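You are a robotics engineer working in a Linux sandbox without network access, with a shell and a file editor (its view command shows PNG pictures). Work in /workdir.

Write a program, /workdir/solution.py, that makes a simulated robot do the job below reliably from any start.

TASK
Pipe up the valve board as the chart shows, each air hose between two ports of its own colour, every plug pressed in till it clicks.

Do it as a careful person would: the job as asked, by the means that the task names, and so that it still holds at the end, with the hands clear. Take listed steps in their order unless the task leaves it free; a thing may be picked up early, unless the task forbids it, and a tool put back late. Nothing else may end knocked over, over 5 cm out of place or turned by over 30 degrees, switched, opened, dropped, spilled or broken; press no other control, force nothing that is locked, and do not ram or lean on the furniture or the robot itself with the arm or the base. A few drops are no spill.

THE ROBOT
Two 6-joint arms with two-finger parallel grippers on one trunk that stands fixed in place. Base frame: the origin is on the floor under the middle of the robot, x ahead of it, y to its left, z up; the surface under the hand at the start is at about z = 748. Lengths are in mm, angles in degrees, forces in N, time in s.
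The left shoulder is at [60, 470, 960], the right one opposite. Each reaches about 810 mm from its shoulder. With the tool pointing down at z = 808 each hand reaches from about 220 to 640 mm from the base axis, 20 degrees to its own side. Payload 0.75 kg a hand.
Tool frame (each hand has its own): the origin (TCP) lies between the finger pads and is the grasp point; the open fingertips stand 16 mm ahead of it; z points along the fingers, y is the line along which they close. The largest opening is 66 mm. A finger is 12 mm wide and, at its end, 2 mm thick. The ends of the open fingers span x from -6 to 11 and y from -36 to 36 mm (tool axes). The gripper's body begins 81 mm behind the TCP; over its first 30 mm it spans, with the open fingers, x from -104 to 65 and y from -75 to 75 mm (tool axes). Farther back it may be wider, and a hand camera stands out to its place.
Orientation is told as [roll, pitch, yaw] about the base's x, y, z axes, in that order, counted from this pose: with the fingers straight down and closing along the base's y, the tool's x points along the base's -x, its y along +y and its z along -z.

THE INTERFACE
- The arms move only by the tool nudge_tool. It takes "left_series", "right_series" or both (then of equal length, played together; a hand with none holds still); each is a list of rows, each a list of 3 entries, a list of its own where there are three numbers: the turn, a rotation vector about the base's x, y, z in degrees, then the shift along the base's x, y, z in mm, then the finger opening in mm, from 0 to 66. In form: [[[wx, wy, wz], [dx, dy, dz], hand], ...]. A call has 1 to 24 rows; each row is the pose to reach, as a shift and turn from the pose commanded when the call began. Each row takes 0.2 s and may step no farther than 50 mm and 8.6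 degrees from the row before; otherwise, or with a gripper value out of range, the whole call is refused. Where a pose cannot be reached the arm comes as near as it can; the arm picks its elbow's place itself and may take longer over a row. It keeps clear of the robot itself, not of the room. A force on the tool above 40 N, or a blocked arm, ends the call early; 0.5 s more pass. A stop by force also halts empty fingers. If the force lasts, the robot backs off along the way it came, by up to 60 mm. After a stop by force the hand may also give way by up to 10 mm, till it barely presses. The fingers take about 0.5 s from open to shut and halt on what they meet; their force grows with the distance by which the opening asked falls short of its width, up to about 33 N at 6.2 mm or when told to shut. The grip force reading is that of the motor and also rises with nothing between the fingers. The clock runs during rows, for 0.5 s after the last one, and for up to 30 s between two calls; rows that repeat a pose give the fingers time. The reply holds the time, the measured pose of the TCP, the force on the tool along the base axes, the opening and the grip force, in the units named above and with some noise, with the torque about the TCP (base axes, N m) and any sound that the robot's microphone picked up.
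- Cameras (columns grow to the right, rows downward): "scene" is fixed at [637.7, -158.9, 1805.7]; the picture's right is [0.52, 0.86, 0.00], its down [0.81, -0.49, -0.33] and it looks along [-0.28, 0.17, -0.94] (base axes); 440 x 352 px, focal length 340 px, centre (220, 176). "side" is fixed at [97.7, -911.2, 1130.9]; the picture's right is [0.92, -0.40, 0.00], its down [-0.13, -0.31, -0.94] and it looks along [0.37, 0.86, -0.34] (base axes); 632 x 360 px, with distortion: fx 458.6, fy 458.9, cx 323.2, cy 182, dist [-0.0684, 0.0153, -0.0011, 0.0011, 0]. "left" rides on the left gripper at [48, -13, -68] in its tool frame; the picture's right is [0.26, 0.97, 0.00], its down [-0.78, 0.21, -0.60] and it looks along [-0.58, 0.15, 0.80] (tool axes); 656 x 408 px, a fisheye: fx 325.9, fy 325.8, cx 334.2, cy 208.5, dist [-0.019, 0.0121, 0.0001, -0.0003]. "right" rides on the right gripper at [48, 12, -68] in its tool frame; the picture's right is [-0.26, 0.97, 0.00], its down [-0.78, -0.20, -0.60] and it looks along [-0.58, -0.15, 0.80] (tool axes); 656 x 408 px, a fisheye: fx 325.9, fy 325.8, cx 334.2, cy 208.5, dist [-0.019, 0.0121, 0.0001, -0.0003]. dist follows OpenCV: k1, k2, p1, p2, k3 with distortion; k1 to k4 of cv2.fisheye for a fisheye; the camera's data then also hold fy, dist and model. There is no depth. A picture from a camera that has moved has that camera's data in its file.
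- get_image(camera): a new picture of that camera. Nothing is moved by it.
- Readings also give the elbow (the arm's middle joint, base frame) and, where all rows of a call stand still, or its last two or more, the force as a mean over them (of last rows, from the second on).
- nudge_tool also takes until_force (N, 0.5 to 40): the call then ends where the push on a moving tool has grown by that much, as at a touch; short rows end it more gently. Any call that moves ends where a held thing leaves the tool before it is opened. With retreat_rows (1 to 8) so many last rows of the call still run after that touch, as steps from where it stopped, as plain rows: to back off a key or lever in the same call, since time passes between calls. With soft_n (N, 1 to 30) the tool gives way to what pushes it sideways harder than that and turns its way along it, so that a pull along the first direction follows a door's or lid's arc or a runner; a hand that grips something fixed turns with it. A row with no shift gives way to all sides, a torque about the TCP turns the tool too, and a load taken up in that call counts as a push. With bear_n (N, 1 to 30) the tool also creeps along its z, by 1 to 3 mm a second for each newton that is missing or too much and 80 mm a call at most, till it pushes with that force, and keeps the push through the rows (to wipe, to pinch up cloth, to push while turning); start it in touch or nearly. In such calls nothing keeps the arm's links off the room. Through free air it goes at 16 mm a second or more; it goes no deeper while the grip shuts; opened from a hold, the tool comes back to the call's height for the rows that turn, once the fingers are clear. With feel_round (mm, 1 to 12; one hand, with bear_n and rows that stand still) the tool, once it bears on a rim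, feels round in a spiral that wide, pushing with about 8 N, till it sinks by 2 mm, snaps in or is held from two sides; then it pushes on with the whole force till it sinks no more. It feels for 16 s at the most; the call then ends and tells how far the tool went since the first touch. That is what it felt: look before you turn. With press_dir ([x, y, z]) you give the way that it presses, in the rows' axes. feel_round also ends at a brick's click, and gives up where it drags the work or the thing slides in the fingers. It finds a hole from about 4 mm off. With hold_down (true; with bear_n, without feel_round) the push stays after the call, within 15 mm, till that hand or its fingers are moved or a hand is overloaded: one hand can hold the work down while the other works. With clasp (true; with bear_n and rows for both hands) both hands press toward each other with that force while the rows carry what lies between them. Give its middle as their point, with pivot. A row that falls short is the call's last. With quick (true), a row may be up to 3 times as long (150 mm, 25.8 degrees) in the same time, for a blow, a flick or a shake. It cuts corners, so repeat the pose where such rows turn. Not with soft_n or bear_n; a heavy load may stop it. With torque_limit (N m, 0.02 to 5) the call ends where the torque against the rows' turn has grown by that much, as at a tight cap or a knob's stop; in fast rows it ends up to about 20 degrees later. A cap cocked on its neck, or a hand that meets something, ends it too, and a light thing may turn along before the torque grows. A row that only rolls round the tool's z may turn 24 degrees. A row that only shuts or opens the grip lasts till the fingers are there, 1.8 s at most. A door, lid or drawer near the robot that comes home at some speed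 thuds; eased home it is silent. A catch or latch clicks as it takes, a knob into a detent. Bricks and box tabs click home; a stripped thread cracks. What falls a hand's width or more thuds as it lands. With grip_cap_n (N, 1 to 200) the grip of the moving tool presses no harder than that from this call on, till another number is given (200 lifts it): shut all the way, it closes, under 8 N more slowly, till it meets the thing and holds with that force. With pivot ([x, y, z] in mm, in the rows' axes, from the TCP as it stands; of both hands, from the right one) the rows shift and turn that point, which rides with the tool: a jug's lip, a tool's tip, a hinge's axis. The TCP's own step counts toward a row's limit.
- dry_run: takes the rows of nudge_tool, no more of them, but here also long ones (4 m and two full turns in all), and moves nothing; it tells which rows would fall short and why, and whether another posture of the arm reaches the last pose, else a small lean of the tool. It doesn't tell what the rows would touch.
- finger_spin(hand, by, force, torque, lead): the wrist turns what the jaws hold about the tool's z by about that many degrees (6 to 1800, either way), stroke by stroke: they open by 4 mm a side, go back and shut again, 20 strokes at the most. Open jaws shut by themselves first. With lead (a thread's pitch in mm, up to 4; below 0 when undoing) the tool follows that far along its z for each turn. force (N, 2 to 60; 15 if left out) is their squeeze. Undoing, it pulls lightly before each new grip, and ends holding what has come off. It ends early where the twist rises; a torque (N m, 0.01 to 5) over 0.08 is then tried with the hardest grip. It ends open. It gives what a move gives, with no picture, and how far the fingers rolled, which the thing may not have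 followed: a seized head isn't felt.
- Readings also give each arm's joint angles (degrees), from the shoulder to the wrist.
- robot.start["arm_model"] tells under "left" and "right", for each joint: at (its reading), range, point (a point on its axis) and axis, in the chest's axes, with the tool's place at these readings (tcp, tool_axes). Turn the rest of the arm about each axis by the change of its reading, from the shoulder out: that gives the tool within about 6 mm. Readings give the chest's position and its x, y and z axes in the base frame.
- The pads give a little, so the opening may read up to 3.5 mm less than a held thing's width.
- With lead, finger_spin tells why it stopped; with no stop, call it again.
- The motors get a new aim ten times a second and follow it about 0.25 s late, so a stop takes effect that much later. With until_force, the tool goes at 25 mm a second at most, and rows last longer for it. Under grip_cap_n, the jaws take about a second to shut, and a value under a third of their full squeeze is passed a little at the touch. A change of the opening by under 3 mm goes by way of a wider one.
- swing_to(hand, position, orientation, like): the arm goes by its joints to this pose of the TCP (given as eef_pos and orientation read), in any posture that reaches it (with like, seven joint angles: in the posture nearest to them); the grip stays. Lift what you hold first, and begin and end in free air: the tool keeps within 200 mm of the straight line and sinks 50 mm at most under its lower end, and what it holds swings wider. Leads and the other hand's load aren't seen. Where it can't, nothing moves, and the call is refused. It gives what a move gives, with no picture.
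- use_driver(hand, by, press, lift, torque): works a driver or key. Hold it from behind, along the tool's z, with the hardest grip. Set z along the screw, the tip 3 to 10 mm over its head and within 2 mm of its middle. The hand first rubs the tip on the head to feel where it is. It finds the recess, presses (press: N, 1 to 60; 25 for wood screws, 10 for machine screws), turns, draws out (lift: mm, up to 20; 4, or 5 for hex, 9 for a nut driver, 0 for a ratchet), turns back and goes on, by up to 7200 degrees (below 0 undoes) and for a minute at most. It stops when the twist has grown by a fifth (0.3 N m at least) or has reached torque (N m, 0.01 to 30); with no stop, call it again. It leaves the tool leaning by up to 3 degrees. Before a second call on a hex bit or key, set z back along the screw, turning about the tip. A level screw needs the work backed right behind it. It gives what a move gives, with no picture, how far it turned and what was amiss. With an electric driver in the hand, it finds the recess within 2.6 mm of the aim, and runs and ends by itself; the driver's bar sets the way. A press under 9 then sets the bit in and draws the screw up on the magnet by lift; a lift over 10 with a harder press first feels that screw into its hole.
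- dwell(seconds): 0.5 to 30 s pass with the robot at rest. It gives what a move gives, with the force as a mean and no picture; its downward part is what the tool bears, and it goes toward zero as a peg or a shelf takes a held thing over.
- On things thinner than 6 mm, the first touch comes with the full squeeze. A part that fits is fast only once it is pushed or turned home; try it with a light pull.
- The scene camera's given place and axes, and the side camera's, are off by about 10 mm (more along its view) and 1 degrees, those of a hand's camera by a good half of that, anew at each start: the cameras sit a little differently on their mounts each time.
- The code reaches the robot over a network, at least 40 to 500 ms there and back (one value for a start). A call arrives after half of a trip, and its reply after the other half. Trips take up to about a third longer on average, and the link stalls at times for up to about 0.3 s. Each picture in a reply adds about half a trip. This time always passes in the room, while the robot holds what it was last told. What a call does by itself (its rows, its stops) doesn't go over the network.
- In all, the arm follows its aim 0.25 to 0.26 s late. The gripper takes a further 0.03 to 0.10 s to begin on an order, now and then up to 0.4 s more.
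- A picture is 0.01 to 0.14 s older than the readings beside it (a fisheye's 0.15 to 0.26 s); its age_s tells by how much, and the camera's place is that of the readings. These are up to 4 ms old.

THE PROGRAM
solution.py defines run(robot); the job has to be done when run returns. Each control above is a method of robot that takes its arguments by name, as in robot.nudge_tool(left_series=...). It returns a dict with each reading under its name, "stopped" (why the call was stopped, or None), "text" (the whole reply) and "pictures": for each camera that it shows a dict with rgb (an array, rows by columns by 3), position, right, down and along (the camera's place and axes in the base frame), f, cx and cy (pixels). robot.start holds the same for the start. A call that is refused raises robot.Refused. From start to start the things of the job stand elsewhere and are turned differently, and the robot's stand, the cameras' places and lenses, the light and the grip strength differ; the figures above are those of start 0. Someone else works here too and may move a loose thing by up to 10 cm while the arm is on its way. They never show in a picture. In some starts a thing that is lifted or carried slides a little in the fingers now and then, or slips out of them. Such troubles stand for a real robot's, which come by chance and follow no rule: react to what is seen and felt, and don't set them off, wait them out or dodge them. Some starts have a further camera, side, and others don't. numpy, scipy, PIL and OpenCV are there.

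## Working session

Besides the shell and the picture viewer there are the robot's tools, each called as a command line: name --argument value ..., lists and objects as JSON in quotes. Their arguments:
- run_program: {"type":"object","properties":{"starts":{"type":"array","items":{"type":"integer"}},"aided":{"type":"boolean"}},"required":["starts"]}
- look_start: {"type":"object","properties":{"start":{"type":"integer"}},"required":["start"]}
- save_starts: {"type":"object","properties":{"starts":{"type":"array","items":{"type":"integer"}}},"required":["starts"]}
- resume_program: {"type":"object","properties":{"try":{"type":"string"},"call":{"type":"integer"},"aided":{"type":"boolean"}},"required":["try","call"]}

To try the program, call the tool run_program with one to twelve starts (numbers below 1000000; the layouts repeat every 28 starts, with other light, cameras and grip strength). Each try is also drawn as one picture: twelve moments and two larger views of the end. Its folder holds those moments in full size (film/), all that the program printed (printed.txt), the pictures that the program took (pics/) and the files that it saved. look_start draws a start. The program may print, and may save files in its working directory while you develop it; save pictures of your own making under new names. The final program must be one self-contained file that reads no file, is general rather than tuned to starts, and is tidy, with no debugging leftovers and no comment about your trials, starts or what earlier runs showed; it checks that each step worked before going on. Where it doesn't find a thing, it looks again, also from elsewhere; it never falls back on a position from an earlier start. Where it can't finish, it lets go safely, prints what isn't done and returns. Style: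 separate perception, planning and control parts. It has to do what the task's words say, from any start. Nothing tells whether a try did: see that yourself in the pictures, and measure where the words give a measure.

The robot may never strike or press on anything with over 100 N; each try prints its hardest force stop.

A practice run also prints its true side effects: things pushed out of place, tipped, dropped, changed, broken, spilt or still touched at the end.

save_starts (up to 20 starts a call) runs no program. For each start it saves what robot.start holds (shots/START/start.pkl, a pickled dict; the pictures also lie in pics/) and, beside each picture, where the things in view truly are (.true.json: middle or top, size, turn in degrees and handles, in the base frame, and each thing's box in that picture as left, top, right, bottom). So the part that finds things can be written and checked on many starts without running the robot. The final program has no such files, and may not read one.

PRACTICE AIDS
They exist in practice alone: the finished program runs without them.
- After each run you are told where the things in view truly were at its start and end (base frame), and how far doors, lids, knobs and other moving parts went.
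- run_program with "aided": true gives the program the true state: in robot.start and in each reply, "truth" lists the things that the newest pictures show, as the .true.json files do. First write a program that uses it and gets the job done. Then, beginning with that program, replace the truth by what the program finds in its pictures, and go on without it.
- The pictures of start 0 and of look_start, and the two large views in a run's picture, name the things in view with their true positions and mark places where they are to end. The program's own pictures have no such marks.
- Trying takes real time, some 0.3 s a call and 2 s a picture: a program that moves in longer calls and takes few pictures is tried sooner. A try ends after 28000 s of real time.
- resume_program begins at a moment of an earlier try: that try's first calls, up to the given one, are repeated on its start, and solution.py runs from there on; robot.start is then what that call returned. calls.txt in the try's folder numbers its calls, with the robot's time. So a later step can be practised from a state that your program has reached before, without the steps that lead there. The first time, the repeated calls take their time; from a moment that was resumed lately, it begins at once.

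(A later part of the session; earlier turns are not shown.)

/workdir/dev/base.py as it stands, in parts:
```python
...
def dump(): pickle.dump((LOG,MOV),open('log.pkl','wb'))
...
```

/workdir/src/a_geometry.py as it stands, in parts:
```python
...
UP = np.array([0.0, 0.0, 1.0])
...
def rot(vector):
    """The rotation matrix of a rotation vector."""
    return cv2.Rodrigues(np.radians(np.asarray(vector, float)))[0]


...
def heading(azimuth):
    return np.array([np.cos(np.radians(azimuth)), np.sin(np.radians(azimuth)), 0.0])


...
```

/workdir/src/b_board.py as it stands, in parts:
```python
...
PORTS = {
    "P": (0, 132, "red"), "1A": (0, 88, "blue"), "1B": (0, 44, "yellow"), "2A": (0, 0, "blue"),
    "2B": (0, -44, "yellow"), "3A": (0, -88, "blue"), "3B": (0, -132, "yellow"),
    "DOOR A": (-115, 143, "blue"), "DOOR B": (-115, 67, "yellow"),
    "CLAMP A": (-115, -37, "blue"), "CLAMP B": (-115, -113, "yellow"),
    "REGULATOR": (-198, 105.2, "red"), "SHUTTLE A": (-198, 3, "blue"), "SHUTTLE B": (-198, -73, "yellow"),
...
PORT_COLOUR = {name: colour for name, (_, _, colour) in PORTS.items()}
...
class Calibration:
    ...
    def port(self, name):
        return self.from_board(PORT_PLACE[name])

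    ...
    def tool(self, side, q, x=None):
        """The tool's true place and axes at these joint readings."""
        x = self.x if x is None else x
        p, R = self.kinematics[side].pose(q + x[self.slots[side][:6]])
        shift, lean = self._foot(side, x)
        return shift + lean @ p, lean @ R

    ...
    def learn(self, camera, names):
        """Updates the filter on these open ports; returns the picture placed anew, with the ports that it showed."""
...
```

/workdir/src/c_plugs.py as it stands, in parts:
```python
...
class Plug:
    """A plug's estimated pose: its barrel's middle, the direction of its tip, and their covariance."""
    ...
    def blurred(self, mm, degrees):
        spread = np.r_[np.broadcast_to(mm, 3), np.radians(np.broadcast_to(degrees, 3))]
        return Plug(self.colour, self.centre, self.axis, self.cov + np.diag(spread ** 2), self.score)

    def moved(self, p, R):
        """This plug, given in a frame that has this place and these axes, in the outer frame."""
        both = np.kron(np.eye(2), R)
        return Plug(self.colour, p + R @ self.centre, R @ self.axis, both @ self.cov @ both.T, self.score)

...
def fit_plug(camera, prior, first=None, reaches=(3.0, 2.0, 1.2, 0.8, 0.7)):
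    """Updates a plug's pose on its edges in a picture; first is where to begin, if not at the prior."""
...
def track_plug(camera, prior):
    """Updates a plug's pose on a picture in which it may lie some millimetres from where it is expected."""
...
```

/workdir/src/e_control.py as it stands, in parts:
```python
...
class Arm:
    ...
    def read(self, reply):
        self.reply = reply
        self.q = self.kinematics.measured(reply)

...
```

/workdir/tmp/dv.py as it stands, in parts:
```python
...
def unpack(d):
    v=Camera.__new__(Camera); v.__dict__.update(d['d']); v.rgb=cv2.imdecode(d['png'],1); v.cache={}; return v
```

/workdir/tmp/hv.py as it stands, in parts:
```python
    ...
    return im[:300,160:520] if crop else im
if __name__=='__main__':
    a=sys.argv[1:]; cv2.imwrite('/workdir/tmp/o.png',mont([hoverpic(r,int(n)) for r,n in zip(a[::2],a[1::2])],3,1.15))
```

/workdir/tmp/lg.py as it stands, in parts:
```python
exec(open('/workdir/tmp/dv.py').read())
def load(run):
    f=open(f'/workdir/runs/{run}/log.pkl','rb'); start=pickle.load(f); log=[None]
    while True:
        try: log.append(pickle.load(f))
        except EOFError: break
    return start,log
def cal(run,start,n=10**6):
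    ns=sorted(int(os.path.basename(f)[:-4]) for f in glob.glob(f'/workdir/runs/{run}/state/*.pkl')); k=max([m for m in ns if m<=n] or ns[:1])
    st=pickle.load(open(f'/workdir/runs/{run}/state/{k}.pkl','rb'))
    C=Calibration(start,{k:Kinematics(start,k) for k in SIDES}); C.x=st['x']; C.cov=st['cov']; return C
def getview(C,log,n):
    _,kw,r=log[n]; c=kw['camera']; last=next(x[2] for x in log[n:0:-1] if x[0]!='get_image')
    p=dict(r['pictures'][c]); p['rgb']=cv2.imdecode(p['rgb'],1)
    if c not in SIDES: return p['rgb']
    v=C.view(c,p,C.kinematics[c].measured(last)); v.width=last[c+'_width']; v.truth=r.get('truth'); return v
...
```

```bash
cd /workdir && cat > tmp/mkh.py <<'E'
# dataset of hover views
exec(open('/workdir/tmp/lg.py').read())
import re
num=lambda s:[float(x) for x in re.findall(r'-?\d+\.?\d*(?:e-?\d+)?',s)]
things=lambda t:(t['things'] if isinstance(t,dict) else t or [])
DATA=[]
for run in sorted(os.path.basename(d) for pre in sys.argv[1:] for d in glob.glob('runs/'+pre+'*')):
    start,log=load(run); L=open(f'runs/{run}/log.txt').read().splitlines(); C=cal(run,start)
    G=[np.array(x['centre'])-C.port(p) for l in log[1:] if l[0]=='get_image' and l[1]['camera']=='scene' for x in things(l[2].get('truth')) for p in PORTS if 'plug' in x['name'] and np.linalg.norm(np.array(x['centre'])-C.port(p)-9*UP)<9]
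    if len(G)<3: continue
    g=np.median(G,0)*[1,1,0]; seen=set(); holds={}
    for i,l in enumerate(L):
        if ' hold ' in l and ' hover ' not in L[i+1]:
            n=int(l[1:].split()[0]); holds[log[n][1]['camera']]=num(l.split('hold')[1])
        if ' hover ' in l:
            n=int(l[1:].split()[0]); port,az=re.search(r'hover (.*?) (-?\d+) ports',l).groups(); az=float(az); h=num(L[i-1].split('hold')[1])
            C=cal(run,start,n); v=getview(C,log,n); st=pickle.load(open(f'runs/{run}/state/%d.pkl'%max(int(os.path.basename(f)[:-4]) for f in glob.glob(f'runs/{run}/state/*') if int(os.path.basename(f)[:-4])<=n),'rb'))
            v2=C.learn(v,[p for p in PORTS if p not in st['seated']]); pl=Plug(PORT_COLOUR[port],h[:3],[np.tan(np.radians(h[3])),np.tan(np.radians(h[4])),1]).moved(*v2.tool)
            T=[x for x in things(v.truth) if 'plug' in x['name'] and np.linalg.norm(x['centre']-pl.centre)<25]
            d=dict(v2.__dict__); d.pop('cache'); png=cv2.imencode('.png',d.pop('rgb'))[1]; d.pop('truth',None)
            DATA.append(dict(run=run,n=n,port=port,az=az,d=d,png=png,prior=holds[v.side],old=h,true=np.array(T[0]['centre'])-g if T else None,tilt=T[0].get('tilt') if T else None,again=port in seen)); seen.add(port)
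pickle.dump(DATA,open('tmp/hovers.pkl','wb')); print(len(DATA),sum(d['true'] is not None for d in DATA))
E
python3 tmp/mkh.py 010 011; cat > tmp/t15.py <<'E'
exec(open('/workdir/tmp/dv.py').read())
D=pickle.load(open('tmp/hovers.pkl','rb'))
mk=lambda c,h:Plug(c,h[:3],[np.tan(np.radians(h[3])),np.tan(np.radians(h[4])),1])
def old(v,held): return track_plug(v,held.blurred((4,1,4),(1,2,1)).moved(*v.tool))
def axial(held,mm,deg):
    side=np.array([0,1.,0]); t=np.cross(side,held.axis); cov=np.zeros((6,6)); cov[:3,:3]=np.diag(np.square([mm,0.7,mm]))
    cov[3:,3:]=np.radians(deg)**2*np.outer(t,t)+np.radians(2)**2*np.outer(side,side)+1e-6*np.eye(3); return Plug(held.colour,held.centre*[1,0,1],held.axis*[1,0,1],cov)
def multi(v,held,deg):
    prior=axial(held,4,deg).moved(*v.tool); first=track_plug(v,prior); out=[first]
    for a in (-16,-8,8,16):
        out.append(fit_plug(v,prior,Plug(held.colour,first.centre,rot(v.tool[1][:,1]*a)@prior.axis),(1.2,0.8,0.7,0.7)))
    return out
if __name__=='__main__':
  for d in D:
    if d['true'] is None: continue
    v=unpack(d); held=mk(PORT_COLOUR[d['port']],d['prior']); H=heading(d['az'])
    def f(p): e=d['true']-p.centre-9*p.axis; return '%4.1f %3.0f(%.2f)'%(e@H,np.degrees(p.axis@H),p.score)
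    print(d['run'][4:].replace('start',''),d['n'],d['port'][:9].ljust(9),v.side[0],'tilt%2d'%d['tilt'],'|',f(old(v,held)),'|',' '.join(f(p) for p in multi(v,held,10)[:5:2]))
E
python3 tmp/t15.py
```

```text
66 46
12 75 2B        r tilt 1 |  0.9  -0(0.31) |  1.8  -4(0.36)  2.1  -4(0.37)  2.0  -4(0.37)
12 107 DOOR B    l tilt 3 |  3.6  -1(0.28) |  1.6  -6(0.33)  1.8  -6(0.31)  1.4  -6(0.33)
12 172 2A        r tilt 1 |  2.4   1(0.08) | -6.8  22(0.11) -2.4  11(0.12) -0.4 -13(0.04)
7 78 1B        l tilt 3 |  0.7  -1(0.37) |  2.3  -7(0.40)  2.3  -7(0.43)  2.4  -7(0.42)
7 97 SHUTTLE B r tilt 3 |  1.0   1(0.37) |  0.9   1(0.37)  1.0   1(0.38)  1.9  -1(0.39)
7 150 3A        r tilt 1 |  1.5  -0(0.33) |  2.0  -2(0.37)  1.9  -2(0.35)  2.4  -2(0.36)
7 168 CLAMP A   l tilt 2 |  1.9  -0(0.56) |  1.8  -1(0.57)  1.8  -1(0.57)  1.9  -1(0.54)
0 286 2B        r tilt 5 |  1.4  -0(0.36) |  1.5  -0(0.39)  1.6  -0(0.39)  1.5  -0(0.37)
0 308 DOOR B    l tilt 0 |  0.5  -1(0.37) |  0.9  -5(0.39)  0.9  -5(0.39)  0.9  -5(0.40)
0 368 3A        r tilt 5 |  1.9   1(0.31) |  2.0   2(0.35)  1.8   2(0.34)  2.0   2(0.34)
0 397 CLAMP A   l tilt 0 |  0.7  -0(0.38) |  1.3  -3(0.42)  1.4  -3(0.42)  1.4  -3(0.42)
0 456 3B        r tilt 2 |  0.8  -0(0.36) |  0.4  -1(0.30)  0.9  -1(0.35)  1.4  -6(0.30)
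0 478 CLAMP B   l tilt 3 |  3.4   1(0.47) |  2.9   1(0.48)  2.7   1(0.48)  2.6   2(0.48)
20 85 2A        r tilt 4 |  1.0   0(0.19) |  1.1   1(0.19)  1.1   1(0.19)  1.6  -1(0.19)
20 106 DOOR A    l tilt 2 |  2.0  -0(0.11) |  2.1  -1(0.11)  2.1  -1(0.11)  2.0  -1(0.11)
20 166 2B        r tilt 4 |  1.0   1(0.48) |  1.2   1(0.52)  1.3   1(0.47)  1.3   2(0.53)
20 196 DOOR B    l tilt 1 |  0.5  -1(0.48) |  1.0  -3(0.52)  0.9  -3(0.52)  0.9  -3(0.53)
20 214 DOOR B    l tilt 4 | -1.2   0(0.47) |  1.3  -6(0.50)  1.3  -6(0.50)  1.3  -6(0.50)
20 436 3A        r tilt 5 |  1.3   1(0.02) |  3.8   2(0.01)  3.0   2(0.01)  5.7 -10(0.02)
20 557 3A        r tilt 4 |  0.6  -0(0.01) |  1.3  -0(0.01)  1.1   1(0.01)  1.1   0(0.01)
20 708 3A        r tilt 3 |  3.5   0(0.01) |  5.0   2(0.01)  5.2   2(0.01)  7.0   4(0.01)
20 829 3A        r tilt 4 |  3.9  -0(0.00) |  4.6  -0(0.00)  4.8  -0(0.00)  4.4   2(0.00)
20 871 CLAMP A   l tilt 2 |  1.7  -1(0.50) |  2.6  -4(0.53)  2.6  -4(0.55)  2.7  -4(0.52)
20 931 1B        l tilt 4 |  0.5   1(0.24) |  0.5   3(0.26)  0.3   2(0.24)  0.4   2(0.24)
25 216 2B        r tilt 1 |  2.8  -0(0.28) |  2.2  -5(0.35)  2.4  -5(0.31)  2.8  -6(0.33)
25 244 DOOR B    l tilt 2 | -1.7   0(0.28) |  0.0  -3(0.36) -0.3  -3(0.38) -0.2  -3(0.38)
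25 307 3A        r tilt 0 |  1.7  -0(0.25) |  1.9  -3(0.26)  1.9  -3(0.26)  1.9  -3(0.26)
5 86 2A        r tilt 1 |  1.7   0(0.39) |  1.5   1(0.36)  1.5   0(0.36)  1.5   1(0.36)
5 106 DOOR A    l tilt 4 |  1.3   0(0.37) |  1.3   1(0.39)  1.2   1(0.37)  1.3   1(0.39)
5 250 2B        r tilt 4 |  3.3   0(0.62) |  3.4   1(0.61)  3.5   1(0.64)  3.3   1(0.60)
5 278 DOOR B    l tilt 2 | -0.5  -1(0.34) |  0.7  -5(0.39)  0.9  -5(0.36)  2.3 -11(0.18)
5 352 3A        r tilt 3 |  2.0  -0(0.43) |  2.2  -2(0.45)  2.1  -1(0.45)  2.3  -2(0.45)
5 380 CLAMP A   l tilt 1 |  0.5  -1(0.41) |  1.2  -5(0.40)  1.2  -4(0.41)  2.3 -10(0.41)
5 522 1B        l tilt 4 |  2.2   0(0.46) |  2.2   1(0.46)  2.3   1(0.46)  2.2   1(0.46)
5 551 SHUTTLE B r tilt 2 |  1.3  -0(0.45) |  3.3  -5(0.49)  3.3  -5(0.49)  3.4  -5(0.49)
5 621 P         l tilt 4 |  1.7   1(0.32) |  1.8   1(0.34)  1.8   1(0.35)  1.8   1(0.34)
5 642 REGULATOR r tilt16 | -6.8   0(0.43) |  1.7 -18(0.70)  0.8 -16(0.67)  2.6 -19(0.79)
5 672 REGULATOR r tilt 4 | -4.9  -1(0.19) | -0.3  -3(0.02) -0.4  -1(0.02)  1.2  -5(0.02)
5 731 REGULATOR r tilt 5 | -6.7   2(0.00) | -7.9  -2(0.01) -12.8   3(0.05) -10.0  -8(0.05)
7 196 2B        r tilt 4 |  2.0  -0(0.58) |  2.1  -0(0.59)  2.2  -0(0.59)  2.2  -0(0.60)
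7 223 DOOR B    l tilt 3 |  1.0  -1(0.04) | -2.9   5(0.05) -3.2   5(0.05)  2.3  -5(0.06)
7 283 3A        r tilt 1 |  0.9  -0(0.18) |  1.7  -3(0.18)  1.6  -2(0.15)  1.7  -3(0.19)
7 304 CLAMP A   l tilt 9 | -2.5  -0(0.36) |  2.6 -11(0.37) -2.2  -2(0.37)  2.2 -12(0.43)
7 332 CLAMP A   l tilt 2 |  1.9   1(0.19) |  2.7  -2(0.32)  3.0  -3(0.41)  5.1  -7(0.29)
7 346 CLAMP A   l tilt 2 |  2.5   0(0.48) |  3.2  -2(0.43)  3.0  -2(0.46)  5.8  -7(0.41)
7 360 CLAMP A   l tilt 3 |  1.8   2(0.32) |  2.0   0(0.32)  1.9   0(0.34)  3.2  -3(0.32)
```

```bash
cd /workdir; wc -l src/*; cat build.sh; cat src/g_job.py
```

```text
  215 src/a_geometry.py
  325 src/b_board.py
  248 src/c_plugs.py
  371 src/d_plan.py
  180 src/e_control.py
  327 src/f_skills.py
  163 src/g_job.py
   49 src/x_dev.py
    2 src/x_exp.py
 1880 total
#!/bin/bash
# build.sh dev [extra files] | final
cd /workdir/src
if [ "$1" = final ]; then cat a_geometry.py b_board.py c_plugs.py d_plan.py e_control.py f_skills.py g_job.py | grep -v '#DEV' > ../solution.py
else shift; cat a_geometry.py b_board.py c_plugs.py d_plan.py e_control.py f_skills.py g_job.py x_dev.py "$@" > ../solution.py; fi
python3 -m py_compile ../solution.py && wc -l ../solution.py


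# ======================================================================================
# The job
# ======================================================================================

LINKS = [("2A", "DOOR A"), ("2B", "DOOR B"), ("1B", "SHUTTLE B"), ("1A", "SHUTTLE A"), ("3A", "CLAMP A"), ("3B", "CLAMP B"), ("P", "REGULATOR")]


class Job:
    """Does step by step what the hands' holds and the seated plugs call for next."""

    def __init__(self, robot):
        self.calibration = Calibration(robot.start, {side: Kinematics(robot.start, side) for side in SIDES})
        self.room = Room(self.calibration)
        self.arms = {side: Arm(robot, side, self.room) for side in SIDES}
        self.links, self.schedule = [], None
        self.link, self.hands = None, None  # the link in work, and the side of the hand for each of its ports
        self.lying = {}  # for each side the plugs last seen there
        self.missed = []  # places of plugs whose picking went wrong
        self.picked = None
        self.failures = 0  # since the last plug was picked or seated

    @property
    def done(self):
        return frozenset(link for link in self.links if self.room.seated.issuperset(link))

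    @property
    def holders(self):
        return [arm for arm in self.arms.values() if arm.held is not None]

    def prepare(self):
        calibration, (left, right) = self.calibration, self.arms.values()
        views = [calibration.view(arm.side, arm.robot.start["pictures"][arm.side], arm.q) for arm in (right, left)]
        calibration.set_board(find_board(views[0]))
        for view in views:
            calibration.learn(view, PORTS)
        for arm in (left, right):
            arm.wake()
        rest(left)
        for arm in (right, left):
            calibrate(arm)
            rest(arm)
        say('calibrated', calibration.x[:4])  #DEV
        self.links = LINKS
        self.schedule = Schedule(self.room, self.links)

    def choices(self):
        """Each way to begin a link with a plug that has been seen: cost, link, side, plug and grasp."""
        done = self.done
        for side, plugs in self.lying.items():
            for plug in plugs:
                links = [link for link in self.links if link not in done and PORT_COLOUR[link[0]] == plug.colour]
                grasps = plan_grasps(self.room, side, plug.centre, plug.axis, 22, (SLANT, 65, 45)) if links else []
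                for link in links if grasps else []:
                    cost = self.schedule.cost(link, done) + grasps[0][0] / 2 - 3 * plug.score
                    cost += 10 * (not plug.uncovered) + 1.5 * max(0, 8 - plug.room)
                    cost += 8 * sum(np.linalg.norm(plug.centre - place) < 20 for place in self.missed)
                    cost += 3 * (OUTWARD[side] * PORT_PLACE[link[1]][1] < 0)
                    yield cost, link, side, plug, grasps[0]

    def fetch(self):
        """Chooses the next link and a hose for it, and lifts that by one plug."""
        for side, arm in self.arms.items():
            if side not in self.lying:
                self.lying[side] = survey(arm)
                rest(arm)
        choices = sorted(self.choices(), key=lambda choice: choice[0])
        for c in choices[:3]: say('  choice %.1f' % c[0], c[1], c[2], c[3].centre, c[4][0])  #DEV
        if not choices:
            self.lying.clear()
            raise Trouble("no hose is to be had")
        _, self.link, side, plug, grasp = choices[0]
        self.hands = self.schedule.hands(self.link, self.done)[1]
        say('LINK', self.link, self.hands, side, plug.centre, grasp)  #DEV
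        del self.lying[side]
        self.picked = plug.centre
        pick(self.arms[side], plug, grasp)
        self.failures = 0
        lift(self.arms[side], 280)
        snap(self.arms[side].robot)  #DEV
        dangle(self.arms[side])

    def plug_in(self, arm, port):
        azimuths = plan_insertions(self.room, arm.side, port, facing(self.calibration, arm.side, self.link, port), arm.held)
        if not azimuths:
            raise Trouble(f"the {arm.side} hand can't reach {port}")
        azimuth = azimuths[self.failures // 2 % len(azimuths)]
        say('SEAT', arm.side, port, azimuths[:4])  #DEV
        R = upright(arm.held, azimuth)
        goals = {arm: arm.posture(self.calibration.port(port) + 55 * UP - R @ arm.held.tip, R)}
        if arm.other.held is not None:
            goals[arm.other] = waiting_posture(self.room, arm.other.side, port, azimuth, goals[arm])
        for a, q in goals.items(): say('  goal', a.side, q is not None and where(a, q))  #DEV
        travel(goals, speed=0.6, tether=(110, 310) if arm.other.held is not None else None)
        snap(arm.robot)  #DEV
        seat(arm, port, azimuth)
        self.failures = 0
        if self.link in self.done:
            self.room.arches[self.link] = arch(self.link)
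        rest(arm)
        snap(arm.robot)  #DEV

    def first_end(self):
        """Gets the hose into both hands, each with the hold that it needs, and seats its first plug."""
        holders = self.holders
        unfit = [arm for arm in holders if arm.by_hose != (arm.side not in self.hands) or not (arm.by_hose or well_held(arm.held))]
        if not holders:
            self.fetch()
        elif len(holders) == 1 and self.failures > 1:
            self.missed.append(self.picked)
            self.lying.pop(holders[0].side, None)
            lay_down(holders[0])
            rest(*self.arms.values())
        elif len(holders) == 1:
            hand_over(holders[0], by_hose=holders[0].other.side not in self.hands)
        elif unfit or self.failures > 3:
            let_hang(unfit[0] if unfit else self.arms[self.hands[0]])
            self.failures = 0
        else:
            if not self.failures:
                spread(holders)
            self.plug_in(self.arms[self.hands[0]], self.link[0])

    def second_end(self):
        """Gets the free plug of a half-seated hose into the hand that is to seat it, and seats it."""
        holders = self.holders
        if not holders:
            raise SystemError("loose end")
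        if holders[0].by_hose:
            pass_on(holders[0], self.link[0])
            rest(holders[0])
        else:
            self.plug_in(holders[0], self.link[1])

    def step(self):
        if self.link is not None and self.link[0] in self.room.seated and self.link not in self.done:
            self.second_end()
        else:
            self.first_end()

    def recover(self):
        """Takes empty hands out of the way after a step has gone wrong."""
        if not self.holders:
            self.lying.clear()
            if self.picked is not None:
                self.missed.append(self.picked)
        for arm in self.arms.values():
            if arm.held is None:
                with contextlib.suppress(Trouble):
                    retire(arm)

    def work(self):
        troubles = 0
        while len(self.done) < len(self.links) and troubles < 8:
            state(self)  #DEV
            try:
                self.step()
            except Trouble as trouble:
                say('TROUBLE', trouble)  #DEV
                snap(self.arms["left"].robot)  #DEV
                troubles, self.failures = troubles + 1, self.failures + 1
                self.recover()
```

```bash
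cd /workdir; cat src/f_skills.py
```

```text
# ======================================================================================
# Control: the skills
# ======================================================================================

# Views of the board for the calibration, for the left hand: place over the board, azimuth, elevation, camera up.
TOUR = (((-90, 60, 170), -30, 80, False), ((-60, 70, 100), -60, 60, True), ((-80, 70, 100), -100, 55, True),
        ((-130, 40, 70), -90, 42, False), ((-150, 10, 70), -10, 42, False), ((-70, 60, 80), -25, 42, False))
# Where a plug's tip tries for the bore, ahead and aside of where that is seen.
PROBES = sorted(((2.2 * (i + j / 2) - 1, 1.9 * j) for i in range(-2, 3) for j in range(-2, 3) if abs(i + j) < 3),
                key=lambda probe: np.hypot(probe[0] + 1.3, 1.2 * probe[1]))
# The presses on a plug that is in its bore: force, and how far the hand leans ahead and aside to free it.
PRESSES = ((11, 0, 0), (14, 0.5, 0), (17, 1, 0), (17, 4, 0), (17, 1, 3), (17, 1, -3), (17, -2, 0),
           (21, 2, 0), (21, 6, 0), (21, 2, 4), (21, 2, -4), (25, 2, 0))


def rest(*arms):
    travel({arm: resting_posture(arm.calibration, arm.side) for arm in arms})


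def retire(arm):
    """Takes an empty hand to its rest from wherever it is, backing out first if it is among things."""
    q = resting_posture(arm.calibration, arm.side)
    if np.abs(q - arm.q).max() > 5:
        if arm.room.clearance({arm.side: arm.q}, hoses=True) < 25 or arm.other.held is not None:
            withdraw(arm, -arm.pose[1][:, 2])
        arm.travel(q)


def calibrate(arm):
    calibration, out = arm.calibration, OUTWARD[arm.side]
    for (x, y, z), azimuth, elevation, camera_up in TOUR:
        q = within_reach(calibration, arm.side, calibration.from_board([x, out * y, z]), tool_axes(out * azimuth, elevation, camera_up))
        if q is not None:
            arm.travel(q, hold=2)
            view = calibration.learn(arm.look(), PORTS)
            say(arm.side, 'ports', len(view.ports))  #DEV


def survey(arm):
    """The plugs that lie on this arm's side of the board."""
    calibration, out = arm.calibration, OUTWARD[arm.side]
    orientations = [tool_axes(-out * azimuth, elevation, True) for azimuth in (10, 30, -10, 50) for elevation in (48, 60)]
    views = []
    for x in (-230, -90, 50):
        q = viewing_posture(arm.room, arm.side, calibration.from_board([x, out * 300, -PORT_HEIGHT]), 250, orientations, gaze=49)
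        if q is not None:
            arm.travel(q, width=66, hold=1)
            views.append(arm.look())
    plugs = lying_plugs(views, calibration.table_z, lambda points: out * calibration.to_board(points)[:, 1] > 185)
    corner = calibration.from_board([-400, out * 420, 0])[:2] - [0, 280]
    judge_plugs(plugs, table_maps(views, ground_grid(corner, corner + [680, 560], calibration.table_z + 5, 1)), corner)
    for p in plugs: say('  lying', p.colour, p.centre, round(azimuth_of(p.axis)), 'score %.2f' % p.score, p.room, p.uncovered)  #DEV
    return plugs


def sight(view, plug, mm=1.0, degrees=1.0):
    """A plug's pose after one more picture, also if it has moved a little."""
    seen = track_plug(view, plug.blurred(mm, degrees))
    if seen.score < 0.3:
        nearby = find_plugs(view, plug.colour, lambda points: np.linalg.norm(points - plug.centre, axis=1) < 35)
        seen = max([seen] + [fit_plug(view, plug.blurred(8, 8), other) for other in nearby[:2]], key=lambda found: found.score)
    say('  sight', seen.centre, seen.axis, 'moved', seen.centre - plug.centre, 'score %.2f' % seen.score, 'truth', truth_near(seen))  #DEV
    if seen.score < 0.2:
        raise Trouble(f"the {plug.colour} plug isn't where it was")
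    return seen


def reach(arm, p, R, width=None, step=8.0, tolerance=0.8):
    """Goes straight to a pose, and once more if the tool came to rest off it."""
    arm.line(p, R, width, step)
    miss = p - arm.pose[0]
    if np.linalg.norm(miss) > tolerance:
        arm.line(p + 0.5 * miss, R, step=step)
    say('  reach miss', miss, p - arm.pose[0])  #DEV


def refit_hold(arm, view):
    """Updates where the held plug lies between the fingers."""
    held = arm.held
    prior = Plug(held.colour, held.centre, held.axis).blurred((4, 1, 4), (1, 2, 1))
    seen = track_plug(view, prior.moved(*view.tool)).within(*view.tool)
    say('  hold', seen.centre, np.degrees(np.arctan2(seen.axis[:2], seen.axis[2])), 'tip', seen.tip, 'score %.2f' % seen.score, 'w', arm.opening)  #DEV
    if seen.score > 0.1:
        arm.held = seen


def close_on(arm, plug, by_hose):
    """Shuts the fingers and notes what they hold."""
    arm.grip(0, rows=4)
    say('  closed', arm.opening, arm.reply[arm.side + '_finger_force'])  #DEV
    if not (2 < arm.opening < 8 if by_hose else 9 < arm.opening < 16):
        arm.grip(30)
        raise Trouble(f"the {arm.side} hand missed the {plug.colour} hose")
    held = plug.within(*arm.pose)
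    arm.held, arm.by_hose = Plug(plug.colour, held.centre * [1, 0, 1], held.axis * [1, 0, 1]), by_hose
    if not by_hose:
        refit_hold(arm, arm.look())


def pick(arm, plug, grasp):
    """Grips a lying plug by its barrel."""
    _, approach, slant = grasp
    width = float(np.clip(9 + 2 * plug.room, 19, 26))
    R = grasp_axes(plug.axis, approach, slant)
    arm.travel(arm.posture(plug.centre - R @ GRIP_POINT - STANDOFF * approach, R), width=44, hold=2)
    plug = sight(arm.look(), plug, (4, 4, 0.5), (4, 4, 1))
    approach = square_to(plug.axis, approach)
    R = grasp_axes(plug.axis, approach, slant)
    p = plug.centre - R @ GRIP_POINT + approach
    p[2] = max(p[2], arm.calibration.table_z + 1 - lowest(arm.side, R, width))
    reach(arm, p - 15 * approach, R, width, tolerance=1.5)
    before = arm.force
    arm.line(p, R, step=4)
    say('  at plug', plug.within(*arm.pose).centre, 'F', before, arm.force)  #DEV
    if arm.force[2] > 14:
        arm.send([arm.pushing(*arm.pose, -2 * UP, GRIP_POINT)] * 2)
    close_on(arm, plug, by_hose=False)


def lift(arm, height):
    """Raises a plug from where it lies, tilting its tip up so that whatever lies on its hose slides off."""
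    calibration, (p, R) = arm.calibration, arm.pose
    arm.line(p + 30 * UP)
    q = within_reach(calibration, arm.side, p + height * UP, rot(25 * unit(np.cross(R @ arm.held.axis, UP))) @ R)
    arm.travel(q if q is not None and np.abs(q - arm.q).max() < 70 else raised(calibration, arm.side, arm.q, height))


def dangle(arm):
    """Takes a lifted hose up on the hand's own side, till it hangs free."""
    out = OUTWARD[arm.side]
    place = (380, arm.calibration.from_board([0, out * 330, 0])[1], 1215)
    arm.travel(dangling_posture(arm.calibration, arm.side, arm.held, place, -out * 45)[0], speed=0.7)


def lay_down(arm):
    """Lays a hose that one hand holds out on the table, on that hand's side."""
    calibration, out = arm.calibration, OUTWARD[arm.side]
    dangle(arm)
    R = grasp_axes(heading(-out * 90), -UP, slant_of(arm.held))
    for y, height in ((460, 400), (400, 200), (250, 40), (250, 12)):
        p = calibration.from_board([-110, out * y, height - PORT_HEIGHT]) - R @ GRIP_POINT
        arm.travel(within_reach(calibration, arm.side, p, R), speed=0.6)
    withdraw(arm, UP)


def present(arm):
    """Holds a hose up for the other hand; returns about where its free plug hangs."""
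    q, hanging = presenting_posture(arm.calibration, arm.side, arm.held)
    arm.travel(q, speed=0.6)
    return hanging


def level_orientations(azimuths):
    return [tool_axes(azimuth, 90 - SLANT, False) for azimuth in azimuths]


def find_hanging(arm, expected):
    """Looks for the free plug of the hose that the other hand holds up, from up to three sides."""
    held, inward = arm.other.held.moved(*arm.other.pose), -OUTWARD[arm.side]

    def near(points):
        return ((np.linalg.norm(points[:, :2] - expected[:2], axis=1) < 190) & (np.abs(points[:, 2] - expected[2]) < 130)
                & (np.linalg.norm(points - held.centre, axis=1) > 60))

    for azimuths, gaze in (((60, 45, 75), 18), ((25, 40, 10), 28), ((90, 75, 105), 8)):
        arm.travel(viewing_posture(arm.room, arm.side, expected, 260, level_orientations(inward * np.array(azimuths)), gaze), width=66, hold=2)
        view = arm.look()
        plugs = find_plugs(view, held.colour, near)
        for p in plugs: say('  hanging', p.centre, p.axis, 'score %.2f' % p.score, 'rel', p.centre - arm.other.pose[0], 'truth', truth_near(p))  #DEV
        if plugs:
            axis = 0.22 * unit((held.centre - plugs[0].centre) * [1, 1, 0]) - UP
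            return fit_plug(view, Plug(held.colour, plugs[0].centre, axis).blurred(20, 8), plugs[0])
    raise Trouble(f"the {held.colour} hose doesn't hang free")


def still(arm, plug):
    """Watches a hanging plug till it has stopped swinging."""
    for _ in range(8):
        before, plug = plug, sight(arm.look(), plug, 3, 2)
        if np.linalg.norm(plug.centre - before.centre) < 1.0:
            return plug
        arm.robot.dwell(seconds=1.3)
    return plug


def take(arm, plug, by_hose, toward):
    """Grips a hanging plug by its barrel, or by the hose behind it, coming about that way."""
    def aim():
        way = square_to(plug.axis, approach)
        R = grasp_axes(plug.axis, way, SLANT)
        return grip_spot(plug, by_hose) - R @ GRIP_POINT + (8 if by_hose else 2) * way, R, way

    grasps = plan_grasps(arm.room, arm.side, grip_spot(plug, by_hose), plug.axis, 44, toward=toward)
    if not grasps:
        raise Trouble(f"the {arm.side} hand can't get at the plug")
    approach = grasps[0][1]
    say('  grasp', azimuth_of(approach), grasps[0][0], 'toward', azimuth_of(toward))  #DEV
    p, R, way = aim()
    arm.travel(arm.posture(p - STANDOFF * way, R), width=50, hold=2)
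    plug = sight(arm.look(), plug)
    for _ in range(3):
        p, R, way = aim()
        reach(arm, p, R, 36, tolerance=1.5)
        if by_hose:
            break
        arm.grip(36, rows=1)
        plug = sight(arm.look(), plug, 2 + 3 * np.abs(way), 2)
        if np.linalg.norm(aim()[0] - arm.pose[0]) < 3.5:
            break
    close_on(arm, plug, by_hose)


def hand_over(arm, by_hose):
    """Has the other hand take the free end of the hose that this one holds."""
    taker = arm.other
    plug = find_hanging(taker, present(arm))
    snap(arm.robot)  #DEV
    across = unit(np.cross(UP, plug.centre - arm.pose[0]))
    toward = across * np.sign(across @ (plug.centre - taker.kinematics.pivots[1]))
    sideways = level_orientations(azimuth_of(toward) + np.array([45, -45, 30, -30, 0]))
    taker.travel(viewing_posture(arm.room, taker.side, plug.centre, 170, sideways), hold=2)
    take(taker, still(taker, sight(taker.look(), plug, 3, 3)), by_hose, toward)


def let_hang(arm):
    """Lets go of one end of a hose that both hands hold, at the place where it will hang."""
    keeper, azimuth = arm.other, -OUTWARD[arm.side] * 50
    spread(arm.room.arms.values())
    q, hanging = presenting_posture(arm.calibration, keeper.side, keeper.held)
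    R = upright(arm.held, azimuth)
    travel({keeper: q, arm: arm.posture(hanging - R @ arm.held.centre, R)}, speed=0.6, tether=(100, 310))
    withdraw(arm, -heading(azimuth))


def pass_on(arm, port):
    """Has the other hand take over the free end of a hose that is seated in a port."""
    q, toward = offering_posture(arm.room, arm.side, port)
    say('  offer', q is not None and where(arm, q))  #DEV
    arm.travel(q, speed=0.6)
    snap(arm.robot)  #DEV
    take(arm.other, arm.held.moved(*arm.pose).blurred(3, 4), not arm.by_hose, toward)
    snap(arm.robot)  #DEV
    withdraw(arm, -unit(arm.pose[1][:, 2] * [1, 1, 0]))


def spread(arms):
    """Takes two hands that hold one hose apart, facing each other."""
    travel({arm: arm.posture(np.array([385, OUTWARD[arm.side] * 125, 1080.0]), tool_axes(-OUTWARD[arm.side] * 85, 52, False))
            for arm in arms}, speed=0.6, tether=(120, 300))


def withdraw(arm, backward):
    """Opens the fingers and takes them away from what they held."""
    arm.held = None
    arm.grip(26)
    p, R = arm.pose
    arm.line(p + 24 * backward + 4 * UP, R, step=8)
    try:
        arm.line(p + 24 * backward - 60 * R[:, 2] + 15 * UP, R, step=20)
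    except Unreachable:
        arm.travel(raised(arm.calibration, arm.side, arm.q, 50))


def hover(arm, port, azimuth):
    """Brings the held plug over a port and looks; returns where the port's mouth is for this arm."""
    calibration = arm.calibration
    R = upright(arm.held, azimuth)
    arm.line(calibration.port(port) + 14 * UP - R @ arm.held.tip, R, step=8, hold=2)
    view = calibration.learn(arm.look(), [name for name in PORTS if name not in arm.room.seated])
    refit_hold(arm, view)
    p, R = arm.pose
    mouth = p + R @ view.tool[1].T @ (calibration.port(port) - view.tool[0])
    say('  hover', port, azimuth, 'ports', view.ports, 'local', mouth - calibration.port(port), 'q', arm.q)  #DEV
    return mouth


def tip_of(arm):
    return arm.held.moved(*arm.pose).tip


def push(arm, spot, R, force, rows=2):
    """Pushes the held plug down with a force, its tip over a spot; returns how deep the tip is."""
    tip = np.r_[spot[:2], tip_of(arm)[2] - np.sign(force)]
    arm.send([arm.pushing(tip - R @ arm.held.tip, R, -force * UP, arm.held.tip)] * rows)
    say('  push', force, 'tip', tip_of(arm) - spot, 'F', arm.reply[arm.side + '_contact_force'], 'w', arm.opening, arm.heard)  #DEV
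    return spot[2] - tip_of(arm)[2]


def enter(arm, mouth, azimuth):
    """Finds the port's bore with the plug's tip; returns the spot at which it went in."""
    R, ahead, aside = upright(arm.held, azimuth), heading(azimuth), heading(azimuth + 90)
    for a, b in PROBES:
        spot = mouth + a * ahead + b * aside
        if tip_of(arm)[2] < mouth[2] + 3:
            arm.line(arm.pose[0] + (mouth[2] + 5 - tip_of(arm)[2]) * UP, R, step=4)
        reach(arm, spot + 3 * UP - R @ arm.held.tip, R, step=4, tolerance=0.5)
        arm.line(spot - 2 * UP - R @ arm.held.tip, R, step=2)
        say('  try %.1f %.1f' % (a, b), 'tip', tip_of(arm) - spot)  #DEV
        if tip_of(arm)[2] > mouth[2] + 5:
            return None
        if max(push(arm, spot, R, force) for force in (4, 7)) > 4:
            return spot
    return None


def press_home(arm, spot, azimuth):
    """Presses the plug harder and harder, rocking it, till it clicks; tells whether a light pull finds it fast."""
    R, ahead, aside = upright(arm.held, azimuth), heading(azimuth), heading(azimuth + 90)
    for force, a, b in PRESSES:
        push(arm, spot + a * ahead + b * aside, R, force)
        if "snap" in arm.heard:
            break
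    depths = [push(arm, spot, R, -5) for _ in range(2 if "snap" in arm.heard else 4)]
    push(arm, spot, R, 0, rows=1)
    return depths[-1] > 6 and depths[0] - depths[-1] < 2


def seat(arm, port, azimuth):
    """Presses the held plug into a port till it clicks, and lets go."""
    spot = enter(arm, hover(arm, port, azimuth), azimuth)
    if spot is None or not press_home(arm, spot, azimuth):
        arm.line(arm.pose[0] + 30 * UP, step=5)
        raise Trouble(f"the plug didn't click into {port}")
    arm.room.seated.add(port)
    withdraw(arm, -heading(azimuth))
```

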